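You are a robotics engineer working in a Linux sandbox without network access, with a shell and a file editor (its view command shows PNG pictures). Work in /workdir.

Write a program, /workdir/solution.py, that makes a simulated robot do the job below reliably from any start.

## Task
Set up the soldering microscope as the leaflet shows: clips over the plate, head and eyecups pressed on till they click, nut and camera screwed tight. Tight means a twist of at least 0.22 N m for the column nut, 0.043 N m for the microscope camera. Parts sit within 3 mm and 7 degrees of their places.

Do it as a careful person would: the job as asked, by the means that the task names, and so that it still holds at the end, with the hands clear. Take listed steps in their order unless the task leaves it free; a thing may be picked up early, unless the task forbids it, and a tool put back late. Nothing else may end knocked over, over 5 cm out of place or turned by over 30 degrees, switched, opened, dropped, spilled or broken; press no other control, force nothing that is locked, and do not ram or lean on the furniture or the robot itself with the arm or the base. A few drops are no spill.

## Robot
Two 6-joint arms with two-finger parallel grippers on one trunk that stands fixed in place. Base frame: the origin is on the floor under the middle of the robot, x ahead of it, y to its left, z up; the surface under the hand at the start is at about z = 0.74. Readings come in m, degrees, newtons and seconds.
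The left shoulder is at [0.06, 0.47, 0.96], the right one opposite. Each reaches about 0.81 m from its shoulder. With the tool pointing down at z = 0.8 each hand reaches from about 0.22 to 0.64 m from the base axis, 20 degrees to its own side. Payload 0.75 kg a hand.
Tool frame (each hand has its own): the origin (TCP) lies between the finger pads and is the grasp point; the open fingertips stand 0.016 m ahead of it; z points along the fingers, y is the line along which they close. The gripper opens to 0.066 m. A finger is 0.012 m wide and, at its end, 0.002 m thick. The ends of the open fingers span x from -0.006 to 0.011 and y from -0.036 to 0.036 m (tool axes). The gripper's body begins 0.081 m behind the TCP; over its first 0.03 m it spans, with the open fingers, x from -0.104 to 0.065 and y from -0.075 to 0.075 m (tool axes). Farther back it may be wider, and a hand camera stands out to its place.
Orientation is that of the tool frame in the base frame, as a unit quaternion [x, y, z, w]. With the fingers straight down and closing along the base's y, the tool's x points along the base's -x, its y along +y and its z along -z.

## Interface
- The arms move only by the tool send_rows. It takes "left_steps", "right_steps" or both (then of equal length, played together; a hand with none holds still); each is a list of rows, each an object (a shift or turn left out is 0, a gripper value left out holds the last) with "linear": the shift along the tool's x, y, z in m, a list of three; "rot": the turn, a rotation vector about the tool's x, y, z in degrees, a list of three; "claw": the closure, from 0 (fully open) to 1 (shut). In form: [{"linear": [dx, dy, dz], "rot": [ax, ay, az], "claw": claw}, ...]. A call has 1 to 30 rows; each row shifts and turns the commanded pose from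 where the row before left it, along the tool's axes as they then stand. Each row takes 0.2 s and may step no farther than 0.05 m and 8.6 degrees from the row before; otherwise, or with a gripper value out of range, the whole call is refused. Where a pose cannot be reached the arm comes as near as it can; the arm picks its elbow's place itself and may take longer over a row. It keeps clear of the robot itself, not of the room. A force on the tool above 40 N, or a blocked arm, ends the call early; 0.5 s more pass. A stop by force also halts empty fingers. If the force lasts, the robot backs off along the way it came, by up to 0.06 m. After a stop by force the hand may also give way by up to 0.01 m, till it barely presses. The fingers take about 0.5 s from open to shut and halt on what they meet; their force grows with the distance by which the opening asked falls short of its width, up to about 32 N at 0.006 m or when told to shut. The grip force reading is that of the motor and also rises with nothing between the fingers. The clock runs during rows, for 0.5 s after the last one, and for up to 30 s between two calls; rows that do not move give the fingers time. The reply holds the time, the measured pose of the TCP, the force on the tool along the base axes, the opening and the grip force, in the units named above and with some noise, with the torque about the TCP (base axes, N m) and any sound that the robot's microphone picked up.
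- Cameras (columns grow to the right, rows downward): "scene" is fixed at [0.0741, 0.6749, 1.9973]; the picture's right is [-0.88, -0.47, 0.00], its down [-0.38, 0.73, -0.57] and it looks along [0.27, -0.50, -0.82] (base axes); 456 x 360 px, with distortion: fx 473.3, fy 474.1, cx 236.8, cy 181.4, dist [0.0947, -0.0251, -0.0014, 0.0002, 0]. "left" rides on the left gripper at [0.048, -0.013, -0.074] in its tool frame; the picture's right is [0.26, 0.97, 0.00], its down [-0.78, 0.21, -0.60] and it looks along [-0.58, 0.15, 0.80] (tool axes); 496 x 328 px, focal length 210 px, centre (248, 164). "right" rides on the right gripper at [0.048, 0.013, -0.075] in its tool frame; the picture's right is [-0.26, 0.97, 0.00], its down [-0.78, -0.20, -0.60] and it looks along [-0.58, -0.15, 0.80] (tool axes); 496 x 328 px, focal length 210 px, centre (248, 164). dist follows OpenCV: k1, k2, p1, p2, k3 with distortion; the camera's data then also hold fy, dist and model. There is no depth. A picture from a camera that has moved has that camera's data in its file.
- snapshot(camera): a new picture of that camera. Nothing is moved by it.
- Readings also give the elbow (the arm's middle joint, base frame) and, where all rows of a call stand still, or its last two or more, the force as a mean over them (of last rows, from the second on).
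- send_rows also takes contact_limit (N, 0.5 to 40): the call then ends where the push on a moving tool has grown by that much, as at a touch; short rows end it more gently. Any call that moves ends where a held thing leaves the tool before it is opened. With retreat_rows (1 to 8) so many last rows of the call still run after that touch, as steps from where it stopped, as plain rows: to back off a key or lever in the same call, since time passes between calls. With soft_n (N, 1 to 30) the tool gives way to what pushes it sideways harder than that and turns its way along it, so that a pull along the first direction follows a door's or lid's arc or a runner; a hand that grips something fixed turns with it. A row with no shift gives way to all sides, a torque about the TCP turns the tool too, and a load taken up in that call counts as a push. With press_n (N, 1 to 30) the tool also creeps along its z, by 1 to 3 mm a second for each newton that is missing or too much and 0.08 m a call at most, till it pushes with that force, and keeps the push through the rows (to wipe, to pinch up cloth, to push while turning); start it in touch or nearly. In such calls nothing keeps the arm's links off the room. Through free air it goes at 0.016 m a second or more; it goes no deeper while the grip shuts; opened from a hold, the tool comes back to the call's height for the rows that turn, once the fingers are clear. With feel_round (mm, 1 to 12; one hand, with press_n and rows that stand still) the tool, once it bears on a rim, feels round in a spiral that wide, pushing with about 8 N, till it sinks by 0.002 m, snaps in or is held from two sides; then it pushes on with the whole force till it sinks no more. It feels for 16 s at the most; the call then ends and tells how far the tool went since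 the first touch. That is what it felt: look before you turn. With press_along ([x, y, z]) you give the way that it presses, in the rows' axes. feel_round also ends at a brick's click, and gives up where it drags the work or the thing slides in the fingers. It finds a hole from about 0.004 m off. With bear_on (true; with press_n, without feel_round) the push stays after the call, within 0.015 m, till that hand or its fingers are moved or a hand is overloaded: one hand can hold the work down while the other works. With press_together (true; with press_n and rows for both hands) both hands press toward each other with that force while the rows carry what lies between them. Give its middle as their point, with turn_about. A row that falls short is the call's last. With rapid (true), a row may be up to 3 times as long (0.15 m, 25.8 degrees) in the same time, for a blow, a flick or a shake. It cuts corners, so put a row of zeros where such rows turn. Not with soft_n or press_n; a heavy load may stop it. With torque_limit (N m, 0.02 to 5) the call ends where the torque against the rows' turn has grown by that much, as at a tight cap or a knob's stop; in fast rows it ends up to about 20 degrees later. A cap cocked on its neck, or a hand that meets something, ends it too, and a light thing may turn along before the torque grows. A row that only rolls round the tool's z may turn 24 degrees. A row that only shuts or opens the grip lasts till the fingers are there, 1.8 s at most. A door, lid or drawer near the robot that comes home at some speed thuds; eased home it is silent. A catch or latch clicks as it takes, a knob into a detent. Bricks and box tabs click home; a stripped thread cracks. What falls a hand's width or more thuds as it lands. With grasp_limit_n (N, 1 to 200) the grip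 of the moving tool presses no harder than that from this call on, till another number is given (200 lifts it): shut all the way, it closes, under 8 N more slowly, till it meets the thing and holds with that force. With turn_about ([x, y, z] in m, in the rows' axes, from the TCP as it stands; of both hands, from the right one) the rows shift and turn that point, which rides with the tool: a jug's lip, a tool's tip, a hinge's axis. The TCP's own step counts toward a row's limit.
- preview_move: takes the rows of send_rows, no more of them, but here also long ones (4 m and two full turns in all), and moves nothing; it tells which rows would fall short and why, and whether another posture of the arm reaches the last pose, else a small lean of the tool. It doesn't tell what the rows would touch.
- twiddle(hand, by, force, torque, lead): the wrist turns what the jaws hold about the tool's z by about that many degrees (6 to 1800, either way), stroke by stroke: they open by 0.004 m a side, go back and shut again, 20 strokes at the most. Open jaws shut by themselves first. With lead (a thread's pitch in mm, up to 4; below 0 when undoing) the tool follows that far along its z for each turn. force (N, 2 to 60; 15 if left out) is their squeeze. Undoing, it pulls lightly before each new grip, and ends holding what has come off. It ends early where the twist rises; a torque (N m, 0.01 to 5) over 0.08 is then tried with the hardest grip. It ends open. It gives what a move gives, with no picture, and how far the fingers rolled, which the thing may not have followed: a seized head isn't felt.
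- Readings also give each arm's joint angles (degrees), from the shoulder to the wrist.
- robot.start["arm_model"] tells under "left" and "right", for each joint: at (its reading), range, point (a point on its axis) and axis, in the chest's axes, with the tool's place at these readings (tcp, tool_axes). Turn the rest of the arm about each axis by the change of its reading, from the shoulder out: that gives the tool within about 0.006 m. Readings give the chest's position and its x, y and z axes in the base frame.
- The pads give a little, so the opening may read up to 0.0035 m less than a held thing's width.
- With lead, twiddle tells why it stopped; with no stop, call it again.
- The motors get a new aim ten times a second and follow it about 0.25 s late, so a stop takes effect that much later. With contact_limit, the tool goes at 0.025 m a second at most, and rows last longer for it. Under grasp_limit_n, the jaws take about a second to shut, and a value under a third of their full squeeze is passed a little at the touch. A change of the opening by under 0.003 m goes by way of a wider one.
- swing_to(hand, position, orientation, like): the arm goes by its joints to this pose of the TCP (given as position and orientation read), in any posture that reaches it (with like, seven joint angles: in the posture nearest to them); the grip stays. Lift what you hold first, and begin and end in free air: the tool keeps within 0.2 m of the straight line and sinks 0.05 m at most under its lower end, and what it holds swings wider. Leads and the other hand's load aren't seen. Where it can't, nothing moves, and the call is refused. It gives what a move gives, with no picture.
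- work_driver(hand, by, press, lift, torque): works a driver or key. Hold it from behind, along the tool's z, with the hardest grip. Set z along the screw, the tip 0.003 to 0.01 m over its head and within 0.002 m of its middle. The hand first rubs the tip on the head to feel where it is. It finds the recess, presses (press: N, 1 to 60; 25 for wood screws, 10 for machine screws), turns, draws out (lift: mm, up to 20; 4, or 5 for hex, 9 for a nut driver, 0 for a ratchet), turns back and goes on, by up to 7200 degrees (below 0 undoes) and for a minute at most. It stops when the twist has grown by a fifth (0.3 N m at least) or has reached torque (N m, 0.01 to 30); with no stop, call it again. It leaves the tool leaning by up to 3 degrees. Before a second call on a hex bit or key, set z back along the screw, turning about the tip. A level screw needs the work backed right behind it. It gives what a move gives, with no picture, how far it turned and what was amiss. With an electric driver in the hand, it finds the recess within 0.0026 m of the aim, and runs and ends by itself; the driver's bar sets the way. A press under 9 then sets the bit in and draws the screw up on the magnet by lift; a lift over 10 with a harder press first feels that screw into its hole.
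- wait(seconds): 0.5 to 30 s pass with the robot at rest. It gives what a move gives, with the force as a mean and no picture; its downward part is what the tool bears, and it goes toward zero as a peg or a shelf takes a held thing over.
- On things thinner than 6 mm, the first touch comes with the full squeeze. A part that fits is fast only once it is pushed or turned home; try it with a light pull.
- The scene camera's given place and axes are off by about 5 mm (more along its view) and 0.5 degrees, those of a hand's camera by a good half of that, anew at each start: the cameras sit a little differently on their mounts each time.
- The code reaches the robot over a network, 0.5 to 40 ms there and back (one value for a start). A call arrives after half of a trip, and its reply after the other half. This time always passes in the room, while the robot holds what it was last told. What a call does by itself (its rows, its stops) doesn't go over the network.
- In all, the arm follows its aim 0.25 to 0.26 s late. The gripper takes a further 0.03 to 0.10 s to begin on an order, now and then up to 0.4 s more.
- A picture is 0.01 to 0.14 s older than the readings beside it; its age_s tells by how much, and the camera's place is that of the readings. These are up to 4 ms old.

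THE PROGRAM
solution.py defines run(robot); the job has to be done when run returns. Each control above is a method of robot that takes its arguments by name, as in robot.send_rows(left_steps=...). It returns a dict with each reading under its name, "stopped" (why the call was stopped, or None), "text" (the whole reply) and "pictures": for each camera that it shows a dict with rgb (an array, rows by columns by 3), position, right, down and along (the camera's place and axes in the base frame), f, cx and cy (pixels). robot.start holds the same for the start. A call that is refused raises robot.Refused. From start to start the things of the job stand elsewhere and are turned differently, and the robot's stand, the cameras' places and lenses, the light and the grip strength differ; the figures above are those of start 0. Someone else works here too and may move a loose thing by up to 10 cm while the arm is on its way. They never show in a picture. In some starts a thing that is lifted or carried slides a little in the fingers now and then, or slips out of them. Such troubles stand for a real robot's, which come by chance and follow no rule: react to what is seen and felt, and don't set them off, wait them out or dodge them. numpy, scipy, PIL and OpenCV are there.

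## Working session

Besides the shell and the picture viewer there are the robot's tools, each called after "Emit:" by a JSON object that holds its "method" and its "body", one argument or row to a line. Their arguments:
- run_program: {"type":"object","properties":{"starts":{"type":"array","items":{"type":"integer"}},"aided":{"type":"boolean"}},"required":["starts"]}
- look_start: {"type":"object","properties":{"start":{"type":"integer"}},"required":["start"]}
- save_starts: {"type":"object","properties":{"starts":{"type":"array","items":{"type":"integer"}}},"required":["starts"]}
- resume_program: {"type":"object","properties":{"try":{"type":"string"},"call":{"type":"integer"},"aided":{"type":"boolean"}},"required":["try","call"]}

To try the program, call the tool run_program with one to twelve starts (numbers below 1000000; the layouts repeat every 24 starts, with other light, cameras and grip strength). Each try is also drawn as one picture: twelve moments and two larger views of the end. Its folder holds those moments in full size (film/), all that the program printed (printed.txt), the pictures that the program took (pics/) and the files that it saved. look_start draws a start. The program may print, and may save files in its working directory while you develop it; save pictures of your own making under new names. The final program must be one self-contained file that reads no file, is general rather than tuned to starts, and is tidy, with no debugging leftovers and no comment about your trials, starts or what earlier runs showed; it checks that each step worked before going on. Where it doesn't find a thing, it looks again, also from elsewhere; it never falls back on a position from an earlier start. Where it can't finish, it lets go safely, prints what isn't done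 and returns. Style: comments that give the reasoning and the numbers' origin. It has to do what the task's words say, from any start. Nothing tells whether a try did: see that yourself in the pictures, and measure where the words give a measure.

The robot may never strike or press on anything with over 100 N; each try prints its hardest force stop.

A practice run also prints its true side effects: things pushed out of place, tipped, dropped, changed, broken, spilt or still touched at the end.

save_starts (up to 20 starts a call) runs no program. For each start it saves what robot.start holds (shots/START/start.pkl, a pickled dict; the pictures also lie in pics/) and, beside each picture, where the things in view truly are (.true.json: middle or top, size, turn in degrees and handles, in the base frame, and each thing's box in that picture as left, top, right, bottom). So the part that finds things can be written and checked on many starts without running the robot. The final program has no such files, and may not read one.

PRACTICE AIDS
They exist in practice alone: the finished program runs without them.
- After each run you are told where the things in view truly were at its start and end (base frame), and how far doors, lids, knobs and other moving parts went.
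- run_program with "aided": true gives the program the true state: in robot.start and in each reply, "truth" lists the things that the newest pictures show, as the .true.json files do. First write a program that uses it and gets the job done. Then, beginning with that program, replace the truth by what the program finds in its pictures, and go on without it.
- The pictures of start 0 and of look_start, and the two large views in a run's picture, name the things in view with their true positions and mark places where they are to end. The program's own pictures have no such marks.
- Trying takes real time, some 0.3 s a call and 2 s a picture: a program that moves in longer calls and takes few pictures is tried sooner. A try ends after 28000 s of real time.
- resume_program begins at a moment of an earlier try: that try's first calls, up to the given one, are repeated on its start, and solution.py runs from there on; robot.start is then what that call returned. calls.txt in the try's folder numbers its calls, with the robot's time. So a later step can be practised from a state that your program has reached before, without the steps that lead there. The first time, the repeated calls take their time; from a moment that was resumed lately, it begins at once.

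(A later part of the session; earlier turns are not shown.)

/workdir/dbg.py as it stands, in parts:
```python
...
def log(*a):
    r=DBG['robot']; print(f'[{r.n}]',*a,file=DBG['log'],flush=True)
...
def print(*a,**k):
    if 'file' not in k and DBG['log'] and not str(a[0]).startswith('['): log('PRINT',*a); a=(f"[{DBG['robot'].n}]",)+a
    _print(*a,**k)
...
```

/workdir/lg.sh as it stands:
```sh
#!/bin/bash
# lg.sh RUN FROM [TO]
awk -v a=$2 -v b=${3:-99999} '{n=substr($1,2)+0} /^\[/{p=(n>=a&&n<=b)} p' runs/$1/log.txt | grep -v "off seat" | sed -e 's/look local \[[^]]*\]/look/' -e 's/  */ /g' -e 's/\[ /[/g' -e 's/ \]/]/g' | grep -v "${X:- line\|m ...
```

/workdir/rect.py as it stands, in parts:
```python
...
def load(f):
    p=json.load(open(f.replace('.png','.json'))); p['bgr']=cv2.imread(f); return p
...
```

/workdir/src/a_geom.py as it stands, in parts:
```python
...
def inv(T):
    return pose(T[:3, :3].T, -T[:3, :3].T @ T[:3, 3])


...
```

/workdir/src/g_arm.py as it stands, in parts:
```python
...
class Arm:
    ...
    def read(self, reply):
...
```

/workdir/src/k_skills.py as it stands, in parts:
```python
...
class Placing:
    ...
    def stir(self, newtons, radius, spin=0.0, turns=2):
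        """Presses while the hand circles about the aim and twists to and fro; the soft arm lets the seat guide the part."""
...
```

View /workdir/v/a.jpg

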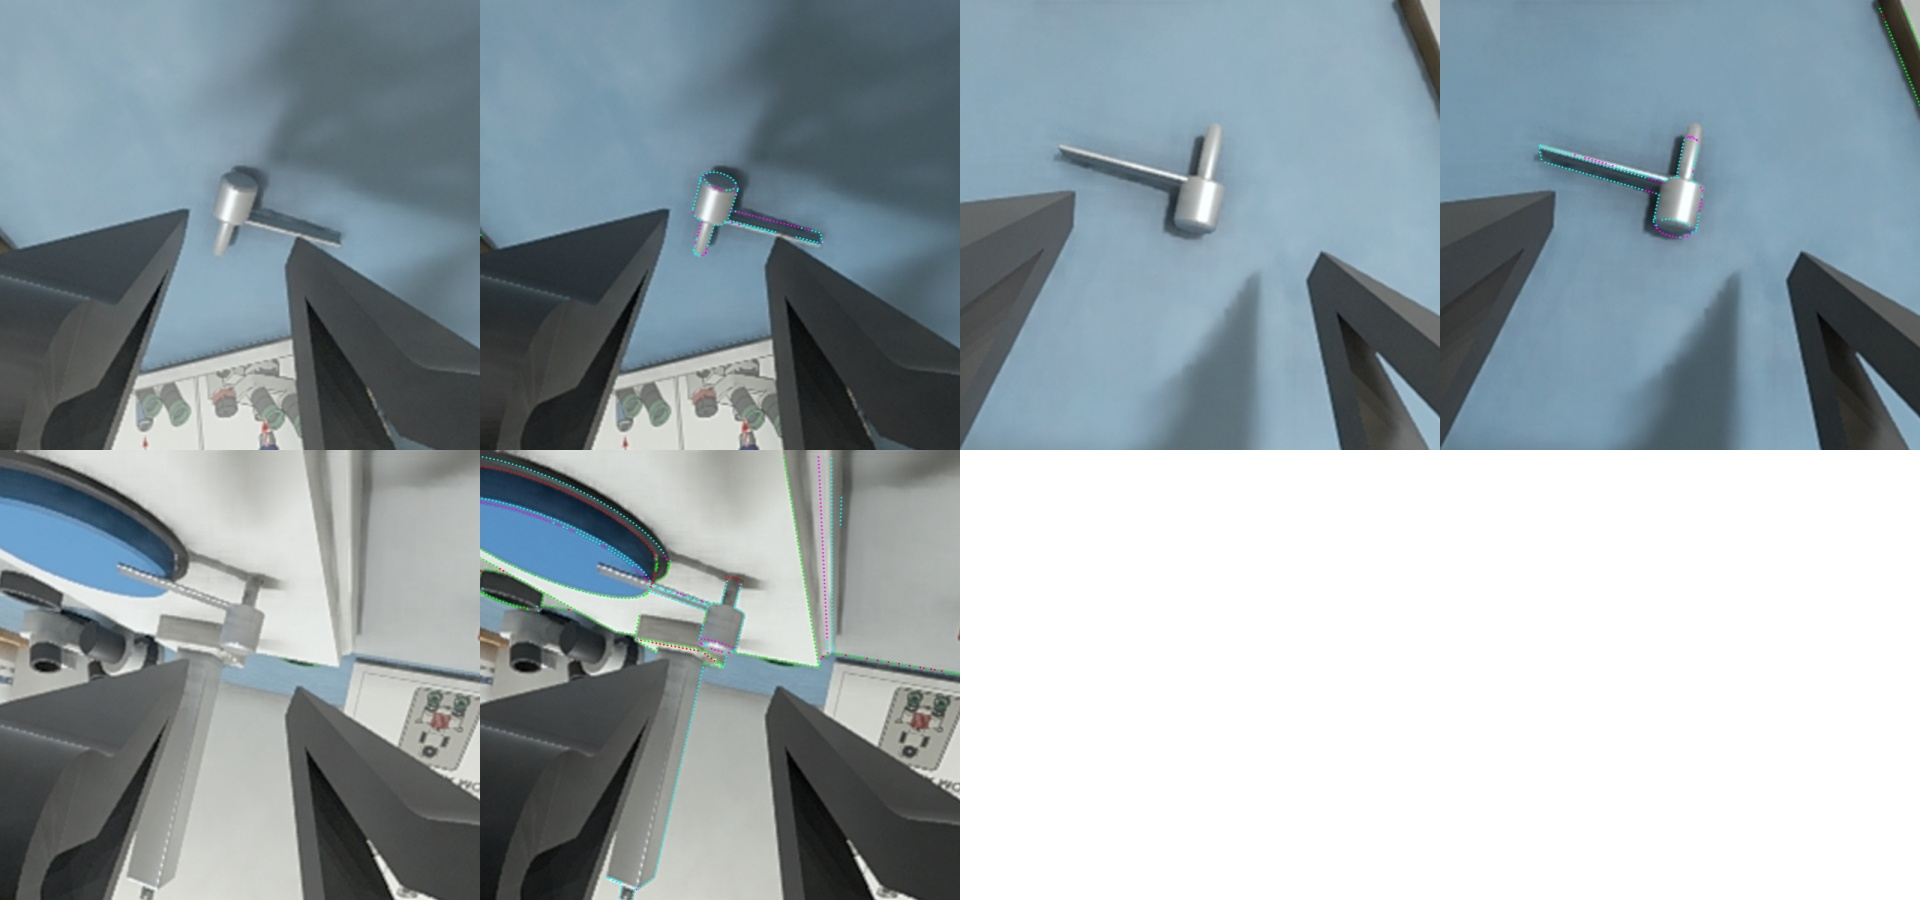

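```bash
cd /workdir; cat src/h_survey.py; sed -n 95,166p src/c_mesh.py
```

```text
# ---------------------------------------------------------------- a first look round

WORK_X, WORK_Y = (-0.19, 0.38), (-0.59, 0.59)           # the bench within the arms' reach, in the board's axes


def sweep(T, xs, ys, yaws, score):
    """Slides a pose over the table to where it scores best, on a coarse grid and then on a fine one."""
    for fine in (False, True):
        tried = grid(xs, ys, yaws)
        places = poses(turns(EZ, tried[:, 2])[:, :3, :3] @ T[:3, :3], T[:3, 3] + tried * [1, 1, 0])
        T = places[score(T, places, fine).argmax()]
        xs, ys, yaws = (np.linspace(-1.5, 1.5, 13) * (line[1] - line[0]) for line in (xs, ys, yaws))
    return T


def find_board(view, scene):
    """The board with the stand, by their edges in the scene camera's picture."""
    def score(T, places, fine):
        scene.set_board(T)
        outline = Outline(view, [scene.trunk] + scene.fixed, scene.marks, spacing=3, most=40)
        return edge_scores(view, outline, inv(view.T) @ places @ inv(T) @ view.T, 1.2 if fine else 2.5)

    scene.set_board(sweep(shift(0.42, 0, TABLE_Z + BOARD_THICKNESS), np.arange(-.16, .17, .012), np.arange(-.36, .37, .012),
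                          np.arange(-30, 31, 2.5), score))


def find_leaflet(views, scene):
    """The leaflet behind the board: where the pictures are bright just within its outline and less so just outside.
    An arm may hide it from any one camera, so all pictures count."""
    ups, acrosses = np.linspace(25, 270, 7), np.linspace(-190, 190, 8)

    def outline(grown):
        points = np.vstack([grid([0], [-210 - grown, 210 + grown], ups), grid([0], acrosses, [-grown, 297 + grown])])
        return apply(turn(EY, 30), points * MM)

    def score(_, places, fine):
        total = np.zeros(len(places))
        for view in views:
            red = view.smooth(1)[..., 0]                # the blue table is dark in it
            paper, seen = np.minimum(red / np.quantile(red, 0.97), 1), inv(view.T) @ places
            within, outside = (view.pixels(carry(seen, outline(k * (4 if fine else 10)))) for k in (-1, 1))
            total += ((lookup(paper, within) - lookup(paper, outside)) * view.inside(within) * view.inside(outside)).sum(1)
        return total

    scene.leaflet.T = sweep(scene.board.T @ at(180, 300, -8), np.arange(-.03, .13, .015), np.arange(-.24, .25, .015),
                            np.arange(-24, 25, 3), score)


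def in_sight(arm, q, points):
    """Which points the hand's camera would show in these postures, with their offsets from it."""
    cameras = arm.cal.tool(q) @ arm.cal.mount
    offsets = points - cameras[:, None, :3, 3]
    local = offsets @ cameras[:, :3, :3]
    u, v = (local[..., k] / np.maximum(local[..., 2], 1e-4) for k in (0, 1))
    # The open fingers leave free the picture's top and a strip down its middle.
    free = (v < -0.28) | (np.abs(u) < 0.24)
    return free & (np.abs(u) < 1.1) & (np.abs(v) < 0.72) & (local[..., 2] > 0.04), offsets


def outlooks(arm, centres, distances, rng):
    """Free postures from which the hand's camera looks at these points from various sides."""
    count = len(centres)
    outward = np.degrees(np.arctan2(*(centres - arm.chain.shoulder)[:, 1::-1].T))
    T = (turns(EZ, outward + rng.uniform(-70, 70, count)) @ turns(EY, 180 - rng.uniform(-15, 55, count))
         @ turns(EZ, rng.uniform(-100, 100, count)))
    ray = arm.cal.mount[:3, :3] @ unit([0, -0.45, 1])
    T[:, :3, 3] = centres - np.einsum("nij,nj->ni", T[:, :3, :3], arm.cal.mount[:3, 3] + np.outer(distances, ray))
    q = arm.angles(T)
    return q[(arm.room(q) > 8) & (np.abs(q[:, 3]) < 80 * DEG) & (np.abs(q[:, 5]) < 130 * DEG)]


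def plan_survey(arms, scene, spots, views, count, distances, rng):
    """Postures that, added to some views, see each of the spots from near by and from several sides."""
    def sightings(arm, q):
        seen, offsets = in_sight(arm, q, spots)
        far, ray = np.linalg.norm(offsets, axis=2), unit(offsets)
        return (np.eye(3) - ray[..., None] * ray[..., None, :]) * (seen * (0.3 / np.maximum(far, 0.2)) ** 3)[..., None, None]

    options, gains, balls = [], [], hand_balls(Arm.WIDEST)
    for arm in arms:
        q = outlooks(arm, spots[rng.integers(len(spots), size=2500)], rng.uniform(*distances, 2500), rng)
        # Parts may stand anywhere: the hand stays 25 mm above the tallest.
        q = q[(carry(arm.cal.tool(q), balls[:, :3])[..., 2] - balls[:, 3]).min(1) > TABLE_Z + 0.123][:300]
        q = q[arm.gaps(q, Arm.WIDEST) > 25 * MM]
        gains.append(sightings(arm, q))
        options += [(arm, posture) for posture in q]
    gains, chosen = np.concatenate(gains), []
    known = sum((sightings(view.arm, view.q[None])[0] for view in views), np.tile(0.3 * np.eye(3), (len(spots), 1, 1)))
    for _ in range(min(count, len(options))):
        best = np.trace(np.linalg.inv(known + gains), axis1=2, axis2=3).sum(1).argmin()
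        known, gains[best] = known + gains[best], 0
        chosen.append(options[best])
    return chosen


def in_turn(postures, start):
    """Orders postures so that each is near the one before."""
    left, ordered = list(postures), []
    while left:
        start = left.pop(int(np.argmin([np.abs(q - start).max() for q in left])))
        ordered.append(start)
    return ordered


def orient(view, scene):
    """Fits a hand camera's pose to the board and the stand, and teaches its arm. Returns whether that worked."""
    view.arm.expect(view)
    doubt = 2.5 * np.degrees(np.sqrt(np.diag(np.linalg.inv(view.info))[3:].max()))
    if doubt > 1.5:
        aim_camera(view, scene.things, scene.marks, min(np.ceil(doubt) + 1, 8))
    view.info = np.linalg.inv(np.linalg.inv(view.info) + 25 * UNMODELLED)
    found = fit([view], scene.things, {}, scene.marks, (8, 5, 3, 2) if doubt > 1.5 else (5, 3, 2))
    share, count = np.array(list(found.values())).T
    good = count.sum() > 60 and share @ count > 0.45 * count.sum()
    if good:
        view.arm.cal.learn([view])
    return good


def tour(scene, planned):
    """Takes a picture from each planned posture."""
    views = []
    for arm in sorted(scene.arms, key=lambda arm: arm.parked):
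        for k, posture in enumerate(in_turn([q for owner, q in planned if owner is arm], arm.q)):
            try:
                scene.use(arm).travel(posture, anchored=k == 0)
            except NoWay:
                continue
            views.append(arm.look())
            orient(views[-1], scene)
    for view in views:
        view.arm.expect(view)
        view.info = None
    return views


def bench_spots(scene):
    spots = apply(scene.board.T, grid(np.arange(*WORK_X, .045)[:-1] + .03, np.arange(*WORK_Y, .045)[:-2] + .05, [0.02]))
    near = np.min([np.linalg.norm(spots - arm.chain.shoulder, axis=1) for arm in scene.arms], 0) < 0.74
    return spots[near & (scene.clearance(spots[:, None] + 0.08 * EZ, 0.04, [scene.stand] + scene.parts) > 0)]


def first_survey(robot, scene, rng):
    """Pictures of the whole bench from the hands' cameras, which are calibrated on the way."""
    overviews, planned = [View(robot.start["pictures"]["scene"])], []
    find_board(overviews[0], scene)
    find_leaflet(overviews, scene)
    scene.use(None)
    overviews.append(View(robot.snapshot(camera="scene")["pictures"]["scene"]))
    find_board(overviews[1], scene)
    find_leaflet(overviews, scene)
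    for arm in scene.arms:
        # The stand has the most edges, so the first looks go to it, from sides as different as may be.
        q = outlooks(arm, np.tile(apply(scene.stand.T, [-0.03, 0, 0.02]), (600, 1)), rng.uniform(0.27, 0.33, 600), rng)
        q = q[(arm.gaps(q, Arm.WIDEST) > 29 * MM) & (arm.cal.tool(q)[:, 2, 3] > TABLE_Z + 0.18)]
        planned += [(arm, q[k]) for k in (np.abs(q[:, 5]).argmin(), q[:, 5].argmin(), q[:, 5].argmax())]
    views = tour(scene, planned)
    find_leaflet(overviews + views, scene)
    views += tour(scene, plan_survey(scene.arms, scene, bench_spots(scene), views, 16, (0.24, 0.36), rng))
    for view in views:
        orient(view, scene)
    for view in views:
        view.arm.expect(view)
        view.info = None
    find_leaflet(views, scene)
    fit(views, scene.things, {scene.leaflet: information(scene.leaflet.T, (15, 15, 2), (0.5, 1.5, 3))}, (), (12, 8, 4, 2))
    return views
        corners = self.vertices[self.quads]
        doubled = np.cross(corners[:, 2] - corners[:, 0], corners[:, 3] - corners[:, 1])
        self.areas = np.linalg.norm(doubled, axis=1) / 2
        self.normals = doubled / (2 * self.areas[:, None] + 1e-20)
        edges = np.vstack([s.edges + [v, v, f, f] for s, v, f in zip(solids, first_vertex, first_face)])
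        # Edges are cut into pieces of 8 mm at most, so that those outside a picture drop out.
        cuts = np.ceil(np.linalg.norm(self.vertices[edges[:, 0]] - self.vertices[edges[:, 1]], axis=1) / (8 * MM))
        owner, count = spread(cuts.astype(int))
        self.edges = edges[owner]
        self.spans = np.c_[count, count + 1] / cuts[owner, None]
        a, b = self.edges[:, 2], self.edges[:, 3]
        self.sharp = (((self.normals[a] * self.normals[b]).sum(1) < np.cos(32 * DEG))
                      | (self.colours[a] != self.colours[b]).any(1))
        self.middle = (self.vertices.min(0) + self.vertices.max(0)) / 2
        self.radius = np.linalg.norm(self.vertices - self.middle, axis=1).max()
        self.half = self.vertices.max(0) - self.middle

    def surface(self, count):
        """About so many points spread evenly over the outer skin, with their faces."""
        rng = np.random.default_rng(0)
        faces = np.searchsorted(np.cumsum(self.areas), (np.arange(3 * count) + 0.5) / (3 * count) * self.areas.sum())
        c, (u, v) = self.vertices[self.quads[faces]], rng.random((2, len(faces), 1))
        points = (c[:, 0] * (1 - u) + c[:, 1] * u) * (1 - v) + (c[:, 3] * (1 - u) + c[:, 2] * u) * v
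        buried = self.distances(points + 0.2 * MM * self.normals[faces]) < 0
        buried[self.owners[faces], np.arange(len(faces))] = False
        outer = np.flatnonzero(~buried.any(0))
        chosen = outer[np.linspace(0, len(outer) - 1, count).astype(int)]
        return points[chosen], faces[chosen]

    def distances(self, points):
        """Distance from points (own axes) to the box or cylinder around each solid; below 0 inside."""
        out = []
        for T, half, is_round in self.hulls:
            p = np.abs((points - T[:3, 3]) @ T[:3, :3])
            d = np.c_[np.hypot(p[:, 0], p[:, 1]) - half[0], p[:, 2] - half[2]] if is_round else p - half
            out.append(np.linalg.norm(np.maximum(d, 0), axis=1) + np.minimum(d.max(1), 0))
        return np.array(out)

    def distance(self, points):
        return self.distances(points).min(0)


def spread(counts):
    """For items that each repeat so many times: the item and the running number of each repeat."""
    owner = np.repeat(np.arange(len(counts)), counts)
    return owner, np.arange(len(owner)) - np.repeat(np.cumsum(counts) - counts, counts)


class Thing:
    """A shape at a pose. One that is fastened to a base goes along with it."""

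    def __init__(self, shape, T, name=""):
        self.shape, self.name, self.base, self.T = shape, name, None, T

    @property
    def T(self):
        return self.own if self.base is None else self.base.T @ self.own

    @T.setter
    def T(self, T):
        self.own = T if self.base is None else inv(self.base.T) @ T

    def fasten(self, base):
        self.base, self.T = base, self.T

    @property
    def middle(self):
        return apply(self.T, self.shape.middle)

    def bounds(self):
        half = np.abs(self.T[:3, :3]) @ self.shape.half
        return self.middle - half, self.middle + half
```

```bash
cd /workdir; X="mass\|REPLY" W=200 ./lg.sh 049_start8 110 125;echo; X="mass\|REPLY" W=200 ./lg.sh 049_start8 160 186; echo; grep "PLAN\|PRINT" runs/049_start8/log.txt | cut -c1-150 | head -30; X="mass\|REPLY" W=200 ./lg.sh 049_start20 580 596
```

```text
[110] look stand [0.1 0.2 0.1] 0.84 | stage plate 0.88/262 d[-0.7 0.9 -0.3 0.4 -1.4 1.] truth-me [0.3 -0.3 -0.7] tilt 0/4
[110] settle stage plate [0.2 0.9 3.7 0.]
[110] CHECKPOINT stage plate real 372s cpu 111s
[110] PLAN stage clip left cost 4.8 lean 50 final False 4s
[113] look stand [0.1 0.2 0.1] 0.00 | stage clip 0.63/133 d[-0.3 -1.2 2.4 -6.4 10.3 1.6] truth-me [1.6 1.2 -0.1] tilt 90/102
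[114] line 23 miss [1.5 0.3 0.9 0.2 -0.1 -0.3] F [-9.7 -4.5 3.1]
[115] look stand [0.1 0.2 0.1] 0.00 | stage clip 0.76/275 d[-0.2 -0.2 2.6 -3.7 8. 1.] truth-me [2.3 1.4 -0.3] tilt 90/111
[116] grip 37.0 -> 37.0 0.2 [-0. 0.1 0.2 -0.1 0. 0.1]
[117] line 17 miss [0.2 -0.1 0.7 0.1 -0.1 0.] F [-4.1 -2.1 3.]
[118] line 8 miss [1.8 1.9 2.3 0.4 -0.9 0.] F [11.8 6.4 -2.7]
[119] line 3 miss [1.6 2. 2.7 0.2 -0.8 -0.] F [-0.8 0.6 10.1]
[119] PRINT Trying again: the fingers do not get round the stage clip.
[120] line 12 miss [-2.6 -1.8 -4. -0.4 0.5 -0.1] F [-9.9 -6. 6.7]
[121] line 33 miss [-2.3 -0.9 -5.7 -0.5 0.9 0.2] F [-10.8 -6.8 2.9]
[121] PLAN stage clip left cost 7.3 lean 75 final False 7s
[124] grip 66.0 -> 66.0 0.0 [0.1 0.3 0.2 0.2 -0.2 0.1]
[125] look stand [0.1 0.2 0.1] 0.00 | stage clip 0.75/142 d[-0.5 0.4 -1.7 -0.2 -3.5 0.9] truth-me [2.3 0.6 0.1] tilt 90/108

[162] look stand [-0.1 0.3 -0.1] 0.77 | held 0.51/82 d[-0.7 -0.1 0.4 0. 2.2 -0.6] truth-me [0.2 -1.7 1.1] tilt 2/2
[163] line 13 miss [-0.6 -0.4 -1.1 -0. 0.2 0.2] F [0.3 -2.8 1.8]
[164] look stand [-0.1 0.2 -0.] 0.72 | held 0.66/78 d[-0. -0. -0. 0. -0.1 -0.2] truth-me [-0.2 -0.8 1.6] tilt 0/0
[165] line 4 miss [0.7 -0.5 1. -0.1 0. -0.1] F [0.6 -0.4 1.9]
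[166] line 10 miss [0.5 -0.8 3.9 -0.2 -0. -0.1] F [-3.9 5.3 11.]
[166] touch() h 16.9 -> 7.8 off [0.5 -0.9 -0.2 -0. -0.1] F [-3.9 5.3 11.]
[167] stir(3.0, 0.002) h 7.8 -> 7.3 off [-2.4 -1.6 -1.2 0.7 0.3] F [3.2 -7.7 0.8]
[168] line 11 miss [-0.6 -0.4 -0.1 -0.3 -0. 0.2] F [0.1 -0.6 -5.6]
[169] look stand [-0.2 0.2 0.] 0.73 | held 0.56/76 d[-0. 0. 0.2 -0. 1. 0.] truth-me [0.2 -0.9 3.2] tilt 2/1
[170] line 4 miss [-0.5 -0.5 -1. 0. -0. -0.3] F [0.3 -2.2 2.1]
[171] line 8 miss [0.2 -1.5 2.5 -0.1 -0.1 -0.4] F [-6.2 8.2 8.9]
[171] touch() h 17.3 -> 6.4 off [0.4 -1.7 -0.1 -0.1 -0.4] F [-6.2 8.2 8.9]
[171] enter() h 16.9 -> 6.4 off [0.4 -1.7 -0.1 -0.1 -0.4] F [-6.2 8.2 8.9]
[172] line 9 miss [0.8 -2.1 8.8 0. -0.6 -0.4] F [-7.5 7.5 21.9]
[173] look stand [-0.1 0.1 0.] 0.69 | held 0.48/77 d[-0.1 -0. 0.1 0. 0. -0.1] truth-me [0. -0.3 2.8] tilt 2/1
[174] stir(3, 0.001, 3) h 6.5 -> 6.4 off [-2.9 -3.4 -0.9 0.5 0.3] F [-4.9 7.3 9.7]
[175] line 10 miss [-1.4 -4. 8.5 0.1 -0.3 -1.] F [-8.8 6.2 21.6]
[176] look stand [0. 0. -0.] 0.69 | held 0.47/77 d[0.1 0.2 -0. 0.3 0.7 -0.4] truth-me [-0.9 0.3 3.5] tilt 4/1
[177] stir(4, 0.002, 4) h 6.0 -> 6.5 off [-2.3 -3.1 -0.9 0.4 0.4] F [-4. 6.9 13.2]
[178] line 10 miss [-0.4 -4.4 8.6 -0. -0.8 -1.1] F [-5.4 6.2 17.4]
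[179] look stand [-0. -0.1 -0.1] 0.70 | held 0.50/80 d[-0. 0.1 0. 0.1 0.5 -0.2] truth-me [-0.2 -0.2 3.5] tilt 3/1
[180] stir(5, 0.003, 5) h 5.9 -> 6.0 off [-5. -3.1 -1. 1.3 0.4] F [-4.5 6.8 14.4]
[181] line 10 miss [-2.1 -4. 8.6 -0.2 -0.2 -1.1] F [-6.3 3.2 20.8]
[182] look stand [0. -0.1 -0.1] 0.71 | held 0.49/78 d[0. -0. 0. -0. 0.5 -0.1] truth-me [-0.3 -0. 3.6] tilt 3/1
[183] stir(6, 0.004, 6) h 5.9 -> 6.3 off [-5.7 -3.8 -1.1 1.2 0.6] F [-3.5 5.7 14.6]
[184] line 11 miss [-2.3 -4.6 9. -0.1 -0.1 -1.2] F [-7.8 2.7 21.]
[184] PRINT Trying again: the stage clip sticks.
[186] look stand [0.1 -0.2 -0.] 0.70 | held 0.61/69 d[0.5 -0. -0.5 -0.6 1.3 0.2] truth-me [-0.5 0.4 2.9] tilt 3/2

[85] PLAN stage plate left cost 2.4 lean 0 final True 2s
[110] PLAN stage clip left cost 4.8 lean 50 final False 4s
[119] PRINT Trying again: the fingers do not get round the stage clip.
[121] PLAN stage clip left cost 7.3 lean 75 final False 7s
[147] PLAN stage clip left cost 5.4 lean -45 final False 9s
[184] PRINT Trying again: the stage clip sticks.
[223] PLAN stage clip left cost 5.4 lean -45 final False 8s
[249] PLAN stage clip left cost 0.1 lean 0 final True 0s
[275] PLAN stage clip left cost 3.9 lean -90 final False 4s
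[290] PRINT Trying again: as it is held, the stage clip cannot be put there.
[330] PLAN stage clip left cost 5.9 lean -50 final False 8s
[359] PLAN stage clip left cost 0.1 lean 0 final True 1s
[384] PLAN long spacer left cost 0.5 lean 10 final False 3s
[409] PLAN long spacer left cost 2.2 lean 30 final True 0s
[436] PLAN focus arm left cost 0.0 lean 0 final True 0s
[462] PLAN red collar left cost 6.8 lean -40 final True 0s
[488] PLAN column nut left cost 0.5 lean -10 final True 1s
[673] PLAN ring light left cost 1.5 lean 0 final True 1s
[700] PLAN zoom body right cost 3.0 lean -40 final True 1s
[727] PLAN microscope head left cost 2.5 lean -30 final True 0s
[760] PLAN eyepiece left cost 0.7 lean -10 final True 1s
[786] PLAN eyepiece right cost 1.4 lean -20 final True 0s
[822] PLAN eyecup left cost 0.3 lean 0 final True 1s
[851] PLAN eyecup right cost 1.4 lean -20 final True 0s
[881] PLAN camera adapter left cost 1.0 lean 20 final True 1s
[910] PLAN microscope camera right cost 4.5 lean 60 final True 0s
[580] look stand [0. -0.1 -0.3] 0.00 | zoom body 0.47/51 d[0.3 0.2 0. -0. 0. -0.] truth-me [1.2 0.3 -0.] tilt 0/0 | held 0.69/526 d[-0. -0. 0.1 -0.1 0.1 -0.1] truth-me [1.1 1.3 -0.1] tilt 0/0
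[581] line 6 miss [-0.4 0.8 -1.7 0.3 0.3 0.] F [1.3 -0.1 0.7]
[582] line 7 miss [-0.1 0.4 2.1 0.2 0.2 0.1] F [-1.9 -1.4 4.7]
[582] touch() h 18.0 -> 5.0 off [-0.3 0.6 0.2 0.2 0.1] F [-1.9 -1.4 4.7]
[583] look stand [0.1 0. -0.2] 0.00 | zoom body 0.66/78 d[0.3 0.3 0. -0. 0. 0.] truth-me [1.1 1. -0.1] tilt 0/0 | held 0.68/533 d[-0.1 -0. -0.1 -0. 1.3 -0.2] truth-me [1.1 1. 0.] tilt 1/1
[584] stir(2, 0) h 5.0 -> 4.5 off [0.5 -0.5 -0.2 -0.4 0.4] F [-1.7 -0.6 3.1]
[585] stir(5, 0) h 4.5 -> 1.5 off [4.1 -5. -1.4 -1. -0.] F [0.1 1.2 7.5]
[586] stir(9, 0) h 1.5 -> 0.2 off [6.5 -8.7 -2.8 -2.4 0.3] F [3.6 4.6 19.2]
[587] stir(13, 0) h 0.2 -> -3.5 off [11.2 -16.1 -4.5 -3.9 1.2] F [1.1 4.6 21.3]
[588] stir(16, 0) h -3.5 -> -4.3 off [12.2 -18.1 -5. -4.4 1.4] F [1.4 6.2 32.7]
[589] PRINT Trying again: the right arm was stopped: stopped in row 3 (right hand): the force on the tool passed its limit at 40 N (the readings are from after the stop); the commanded pose is now the
[591] look stand [0.6 0.2 -0.2] 0.00 | held 0.31/441 d[-1. -0.4 1.6 2.4 -0.7 -2.1] truth-me [-2.5 1.5 11.6] tilt 12/8
[592] look stand [0.9 0.2 -0.2] 0.11 | held 0.69/494 d[-2.7 0.1 -5. -0.1 -19.8 -4.2] truth-me [0.3 0.8 -0.3] tilt 12/12
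[593] line 23 miss [1. 0.7 2.5 0.5 -0.1 0.2] F [0.2 0.3 -11.1]
[596] look stand [0.9 0.3 -0.1] 0.74 | zoom body 0.49/127 d[-1.1 0.4 0.1 -0.2 -0.3 -0.1] truth-me [2.8 -1.3 0.9] tilt 2/0 | held 0.61/484 d[-0.4 -0. 0.5 -0.8 1. -1.3] truth-me [0.8 1. 1.2] tilt 1/1
```

```bash
cd /workdir; cat > t36.py <<'E'
import sys,pickle,glob,re,numpy as np
np.set_printoptions(precision=2,suppress=True)
for run in sorted(glob.glob('runs/0[345]*')):
    try: f=open(f'{run}/obs.pkl','rb')
    except: continue
    ns=[]
    while True:
        try: o=pickle.load(f)
        except EOFError: break
        if o['held']==9 and o['parts'][9][0][2,3]>.9: ns.append((o['n'],np.linalg.inv(o['hold'])))
    if not ns: continue
    print(run)
    L=open(f'{run}/log.txt').read().split('\n'); prev=None
    for l in L:
        m=re.match(r'\[(\d+)\]',l)
        if not m: continue
        n=int(m.group(1))
        if not ns[0][0]-20<=n<=ns[-1][0]+3: continue
        if 'PLAN' in l: print('  ',l)
        if n>=ns[0][0]:
            T=[t for k,t in ns if k<=n][-1]
            if ' stir(2,' in l: print('   y',T[:3,1],'z',T[:3,2],'tcp',T[:3,3]*1000)
            if ' stir(' in l or 'heard' in l: print('      ',re.sub(' +',' ',l)[:110])
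E
python t36.py | cut -c1-130 | head -150
```

```text
runs/039_start21
   [493] PLAN microscope head right cost 1.1 lean 10 final True 0s
       [512] stir(3.0, 0.002) h 8.2 -> 7.3 [ -9.6 -14. -4.8]
       [518] stir(3.5, 0.0025) h 8.4 -> 7.6 [ -8.5 -13.6 -4.7]
       [523] stir(4.0, 0.003) h 7.9 -> 6.9 [ -8.9 -13.7 -3.9]
       [528] stir(4.5, 0.0035) h 8.0 -> 7.0 [ -7.9 -13.8 -4.7]
       [533] stir(5.0, 0.004) h 7.8 -> 6.4 [ -9.5 -16.3 -1.4]
       [536] stir(3, 0.001, 3) h 6.8 -> 7.0 [ -9.4 -13.6 -3.7]
       [539] stir(4, 0.002, 4) h 6.7 -> 6.9 [ -9.8 -14.1 -4.1]
       [542] stir(5, 0.003, 5) h 6.8 -> 6.8 [ -8.6 -12.8 -2.7]
       [545] stir(6, 0.004, 6) h 5.9 -> 5.2 [ -8.6 -11.8 -0.8]
runs/040_start21
   [493] PLAN microscope head right cost 1.1 lean 20 final True 0s
   y [-0.96  0.26  0.01] z [ 0.09  0.34 -0.94] tcp [10.59 -1.   58.4 ]
       [512] stir(2, 0.0025) h 6.8 -> 7.1 [-6.2 -9.5 -2.7]
       [513] stir(5, 0.002) h 7.1 -> 6.6 [-5.9 -6.4 2.2]
       [514] stir(8, 0.001) h 6.6 -> 6.3 [-5.6 -9.7 5.1]
       [515] stir(12, 0.0005) h 6.3 -> 5.5 [-3.4 -2.4 -2.1]
       [516] stir(16, 0.0) h 5.5 -> 4.5 [-2.8 -1.2 15. ]
       [517] REPLY send_rows None {'heard': 'snap'} 1.1891]
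       [517] stir(21, 0.0) h 4.5 -> 2.0 [ 3.2 7.4 22.6]
   y [-0.97  0.22 -0.  ] z [ 0.07  0.3  -0.95] tcp [10.49 -0.86 58.23]
       [522] stir(2, 0.0025) h 5.9 -> 2.8 [ -9.4 -12.9 -7.5]
       [523] stir(5, 0.002) h 2.8 -> 2.6 [-1.7 -2.1 3.1]
       [524] stir(8, 0.001) h 2.6 -> 2.1 [ -6.4 -11.3 3. ]
       [525] stir(12, 0.0005) h 2.1 -> 2.3 [-4.3 -2.8 -3.5]
       [526] stir(16, 0.0) h 2.3 -> 1.8 [-3.4 -3. 11.7]
       [527] stir(21, 0.0) h 1.8 -> 1.7 [ 7.2 11.9 12.2]
   y [-0.98  0.17 -0.  ] z [ 0.05  0.28 -0.96] tcp [10.59 -0.98 57.99]
       [532] stir(2, 0.0025) h 8.6 -> 4.2 [ -7.5 -11.6 -8.1]
       [533] stir(5, 0.002) h 4.2 -> 2.8 [ -7.6 -10.7 -1.3]
       [534] stir(8, 0.001) h 2.8 -> 2.7 [-2.2 -3.5 5.3]
       [535] stir(12, 0.0005) h 2.7 -> 2.7 [4.4 7.5 2.3]
       [536] stir(16, 0.0) h 2.7 -> 2.0 [ 4.6 10.6 19.4]
       [537] stir(21, 0.0) h 2.0 -> 1.9 [-4.7 -1.5 15.4]
runs/041_start21
   [493] PLAN microscope head right cost 1.1 lean 20 final True 0s
runs/042_start21
   [493] PLAN microscope head right cost 1.1 lean 20 final True 0s
       [513] stir(5, 0) h 5.7 -> 5.3 off [ 0. -0.3 -0.2 -0.1 -0.1] F [ 8.1 12.3 2.1]
       [514] stir(9, 0) h 5.3 -> 4.4 off [ 0.2 -0.7 -0.5 -0.5 0.2] F [-3.1 -2. 8.1]
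       [515] stir(13, 0) h 4.4 -> 3.4 off [ 0.6 -1.6 -0.9 -0.8 0.3] F [ 3.9 6.4 16.8]
       [516] REPLY send_rows None {'heard': 'snap'}
       [516] stir(16, 0) h 3.4 -> 1.3 off [ 0.4 -3. -1.3 -1. 0.5] F [ 2.4 6.2 17.2]
       [517] stir(1, 0) h 1.3 -> 1.0 off [ 0.8 -0.1 0.2 0.2 0.4] F [2.3 2.2 5.5]
runs/047_start7
   [674] PLAN microscope head right cost 1.8 lean 30 final True 0s
   y [-0.82  0.57  0.01] z [ 0.26  0.39 -0.88] tcp [ 9.28 -2.28 57.94]
       [698] stir(2, 0) h 5.3 -> 5.6 off [ 1.5 -1. -0.2 -0.2 -0.1] F [ -5.9 -10. -2.8]
       [699] stir(5, 0) h 5.6 -> 4.5 off [ 1.6 -1. -0.1 -0.1 -0. ] F [-0.2 -0.6 4.5]
       [700] stir(9, 0) h 4.5 -> 3.5 off [ 0.8 -2.5 -0.5 0.1 -0.1] F [ 7.2 9.6 13.2]
       [701] stir(13, 0) h 3.5 -> 2.6 off [-0.2 -4.3 -0.8 0.3 -0.2] F [ 0.3 -1.3 11.2]
       [702] stir(16, 0) h 2.6 -> 2.3 off [-0.7 -5.1 -1.2 0.4 -0.2] F [ 0.6 0.2 16.9]
       [703] stir(19, 0) h 2.3 -> 1.8 off [-0.5 -4.8 -1.1 0.2 -0.1] F [ 2.3 2.3 20.1]
       [704] REPLY send_rows None {'heard': 'snap'}
       [704] stir(21, 0) h 1.8 -> -0.0 off [-0.6 -4.9 -1.1 0.2 -0. ] F [ 8.7 14.6 27.4]
       [705] stir(1, 0) h -0.0 -> -0.4 off [ 1.3 -1.2 -0.2 -0.2 -0. ] F [-5.3 -8.7 2.3]
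runs/049_start15
   [923] PLAN microscope head right cost 2.0 lean 30 final True 0s
   y [-0.87  0.5   0.02] z [ 0.23  0.43 -0.88] tcp [10.37 -1.1  59.67]
       [946] stir(2, 0) h 6.7 -> 6.1 off [-0.2 -2. -0.3 -0. -0. ] F [ -6.5 -11. -3.4]
       [947] stir(5, 0) h 6.1 -> 5.5 off [-0.6 -2. -0.2 0.2 -0.2] F [3.2 4.9 5.5]
       [948] stir(9, 0) h 5.5 -> 4.5 off [-1.6 -5. -0.8 0.4 -0.3] F [-5.9 -9.9 2.3]
       [949] stir(13, 0) h 4.5 -> 3.8 off [-1.6 -4.9 -1.1 0.4 -0.2] F [-4.8 -8.4 5.3]
       [950] stir(16, 0) h 3.8 -> 3.7 off [-1.6 -5.3 -1.1 0.2 -0.2] F [ 5.4 10.5 18.2]
       [951] stir(19, 0) h 3.7 -> 3.6 off [-1.6 -5.5 -1.1 0.2 -0.2] F [-1.7 -1. 17.1]
       [952] stir(21, 0) h 3.6 -> 3.4 off [-1.5 -5.6 -1.2 0. -0.1] F [-0.3 -0.7 19.8]
       [953] stir(23, 0) h 3.4 -> 1.4 off [-2.8 -7.3 -1.8 0.2 -0.3] F [-2.8 -4.7 18.8]
       [954] stir(24, 0) h 1.4 -> -1.7 off [-3. -7.7 -2. 0.3 -0.3] F [ 0.2 1.3 21.7]
       [955] stir(1, 0) h -1.7 -> -1.0 off [ 0.3 -1.1 -0.1 0. 0.2] F [-0.5 -1.3 4.4]
   y [-0.81  0.59  0.02] z [ 0.22  0.34 -0.92] tcp [ 9.48 -1.98 55.32]
       [963] stir(2, 0) h 5.2 -> 5.3 off [ 0.7 -2.1 -0.2 -0.1 0.2] F [ -8. -15.7 -6.3]
       [964] stir(5, 0) h 5.3 -> 5.1 off [ 0.4 -2.2 -0.3 -0. 0.1] F [1.6 2.7 4.1]
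       [965] stir(9, 0) h 5.1 -> 4.8 off [ 0. -2.5 -0.2 0.1 -0.1] F [ 1.4 -0.4 4.4]
       [966] stir(13, 0) h 4.8 -> 4.4 off [-0.9 -3.9 -0.9 0.3 -0.2] F [-3.5 -8.4 4. ]
       [967] stir(16, 0) h 4.4 -> 4.1 off [-2.5 -6.5 -1.5 0.6 -0.1] F [-4.3 -8.8 3.9]
       [968] stir(19, 0) h 4.1 -> 3.4 off [-2.4 -6.3 -1.3 0.7 -0.1] F [ 4.8 9. 20.4]
       [969] stir(21, 0) h 3.4 -> 3.1 off [-2.2 -6.1 -1.3 0.7 -0.1] F [ 5.1 7.6 22.4]
       [970] stir(23, 0) h 3.1 -> 2.9 off [-1.7 -6.1 -1.3 0.4 -0.1] F [ 7.1 12.4 26.8]
       [971] stir(24, 0) h 2.9 -> 1.7 off [-1.6 -5.9 -1.3 0.5 0. ] F [ 7.3 15.9 28.3]
       [972] stir(1, 0) h 1.7 -> 2.7 off [-1.8 -4.5 -0.6 0.1 0.1] F [-2. -2.8 -9.1]
runs/049_start20
   [563] PLAN microscope head right cost 2.0 lean 30 final True 0s
   y [-0.73 -0.68 -0.  ] z [-0.36  0.39 -0.85] tcp [12.14 -1.25 60.95]
       [584] stir(2, 0) h 5.0 -> 4.5 off [ 0.5 -0.5 -0.2 -0.4 0.4] F [-1.7 -0.6 3.1]
       [585] stir(5, 0) h 4.5 -> 1.5 off [ 4.1 -5. -1.4 -1. -0. ] F [0.1 1.2 7.5]
       [586] stir(9, 0) h 1.5 -> 0.2 off [ 6.5 -8.7 -2.8 -2.4 0.3] F [ 3.6 4.6 19.2]
       [587] stir(13, 0) h 0.2 -> -3.5 off [ 11.2 -16.1 -4.5 -3.9 1.2] F [ 1.1 4.6 21.3]
       [588] stir(16, 0) h -3.5 -> -4.3 off [ 12.2 -18.1 -5. -4.4 1.4] F [ 1.4 6.2 32.7]
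   y [-0.79 -0.61  0.01] z [-0.15  0.17 -0.97] tcp [11.17  0.02 55.81]
       [602] stir(2, 0) h 4.8 -> 4.5 off [ 0.2 -0.1 -0.1 -0.1 0. ] F [-2.6 -2.2 3. ]
       [603] stir(5, 0) h 4.5 -> 3.6 off [ 0.9 -0.9 -0.4 -0.5 0.1] F [1.8 3.8 9.4]
       [604] stir(9, 0) h 3.6 -> 2.0 off [ 2.8 -3.6 -1.3 -1.2 0.6] F [ 0.5 3.2 10.6]
       [605] stir(13, 0) h 2.0 -> 0.2 off [ 5. -6.5 -1.9 -1.9 0.9] F [ 1.8 5.5 18. ]
       [606] stir(16, 0) h 0.2 -> -0.0 off [ 5.8 -7.5 -2.4 -2.6 1.4] F [ 1.7 5.8 23.1]
       [607] stir(19, 0) h -0.0 -> -0.4 off [ 7.4 -9.3 -3.1 -3.2 1.7] F [ 1.3 7.5 27.4]
       [608] stir(21, 0) h -0.4 -> -0.7 off [ 8.5 -10.7 -3.5 -3.6 1.9] F [-1.4 5.5 30.5]
       [609] stir(23, 0) h -0.7 -> -0.7 off [ 8.7 -11.2 -3.8 -3.8 2.3] F [-2.5 5.7 31.1]
       [610] stir(24, 0) h -0.7 -> -0.9 off [ 8.8 -11.4 -4. -3.9 2.5] F [-1.9 7.5 35. ]
       [611] stir(1, 0) h -0.9 -> 0.2 off [ 4.8 -6. -0.4 -0.6 -0.4] F [ 1.5 -1.4 4.6]
   y [-0.82 -0.58  0.01] z [-0.07  0.09 -0.99] tcp [10.85 -0.12 54.87]
       [618] stir(2, 0) h 6.7 -> 6.5 off [-3. 2.2 -0.2 0.1 0.4] F [-8.1 -3.8 -2. ]
       [619] stir(5, 0) h 6.5 -> 6.0 off [-2.8 1.6 -0.4 -0. 0.5] F [-1. 2.8 10. ]
       [620] stir(9, 0) h 6.0 -> 1.9 off [ 2. -2.8 -1. -0.7 1.1] F [2.6 2.5 7.5]
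       [621] stir(13, 0) h 1.9 -> 0.1 off [ 4.1 -4.6 -1.5 -1.3 0.9] F [ 1.6 3.7 15.1]
       [622] stir(16, 0) h 0.1 -> -0.2 off [ 4.3 -4.8 -1.6 -1.8 1. ] F [-1.5 2.2 18. ]
       [623] stir(19, 0) h -0.2 -> -0.5 off [ 4.6 -5.4 -2. -2. 1.3] F [-0.3 3.6 22.8]
       [624] stir(21, 0) h -0.5 -> -0.6 off [ 4.8 -5.7 -2.2 -2.2 1.6] F [ 1.4 6.7 26.4]
       [625] stir(23, 0) h -0.6 -> -0.8 off [ 5. -5.9 -2.3 -2.5 1.8] F [-0.5 5.6 29.2]
       [626] REPLY send_rows None {'heard': 'snap'}
       [626] stir(24, 0) h -0.8 -> -1.0 off [ 5.1 -5.9 -2.8 -2.7 2.1] F [-7.5 -0.1 22. ]
       [627] stir(1, 0) h -1.0 -> -0.2 off [ 3.1 -3.1 -0.1 -0.4 0.4] F [2.1 0. 6.5]
runs/049_start21
   [994] PLAN microscope head right cost 1.2 lean 20 final True 0s
   y [-0.97  0.26  0.01] z [ 0.09  0.35 -0.93] tcp [10.81 -0.84 58.63]
       [1015] stir(2, 0) h 5.8 -> 5.7 off [ 1.3 -0.1 -0. -0.2 0.1] F [ 9.8 13.6 0.4]
       [1016] stir(5, 0) h 5.7 -> 5.9 off [ 1.2 -0.9 -0.1 -0.3 0.1] F [ 9.5 13. 3.2]
       [1017] stir(9, 0) h 5.9 -> 5.7 off [ 1.2 -1.3 -0.4 -0.6 0.1] F [-2.6 -3.6 5.1]
       [1018] stir(13, 0) h 5.7 -> 3.2 off [ 0.6 -4.2 -1.1 -0.7 0.2] F [ 0.6 2. 13.5]
       [1019] stir(16, 0) h 3.2 -> 3.0 off [ 0.9 -4.4 -1.4 -1.1 0.4] F [-3.6 -2.8 13.5]
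       [1020] REPLY send_rows None {'heard': 'snap'}
       [1020] stir(19, 0) h 3.0 -> 0.6 off [ 1.7 -4.5 -1.7 -1.9 1. ] F [ 4.2 8.4 20.9]
       [1021] stir(1, 0) h 0.6 -> 0.6 off [ 1.4 -1.5 -0.2 -0.1 -0. ] F [-5.9 -8.5 -2.8]
runs/049_start8
   [727] PLAN microscope head left cost 2.5 lean -30 final True 0s
   y [ 0.83 -0.56  0.  ] z [ 0.28  0.4  -0.87] tcp [ 8.15 -3.6  57.92]
       [751] stir(2, 0) h 5.0 -> 5.2 off [ 1.2 0.4 -0.1 0.2 0.1] F [ 5. -9.3 0.9]
       [752] stir(5, 0) h 5.2 -> 4.9 off [ 1.1 0.2 -0.3 0.2 0.2] F [ 1.6 -1.5 10.5]
       [753] stir(9, 0) h 4.9 -> 2.6 off [ 0.8 -0.8 -1. 1. 0.5] F [ 5.3 -3.9 16.2]
       [754] REPLY send_rows None {'heard': 'snap'}
       [754] stir(13, 0) h 2.6 -> 0.6 off [-0.9 -1.1 -1.5 1.6 1.7] F [ 5.9 -2.2 18. ]
       [755] stir(1, 0) h 0.6 -> 0.2 off [-0.3 0.2 -0. 0.2 0.3] F [ 0.7 -2.7 3.3]
```

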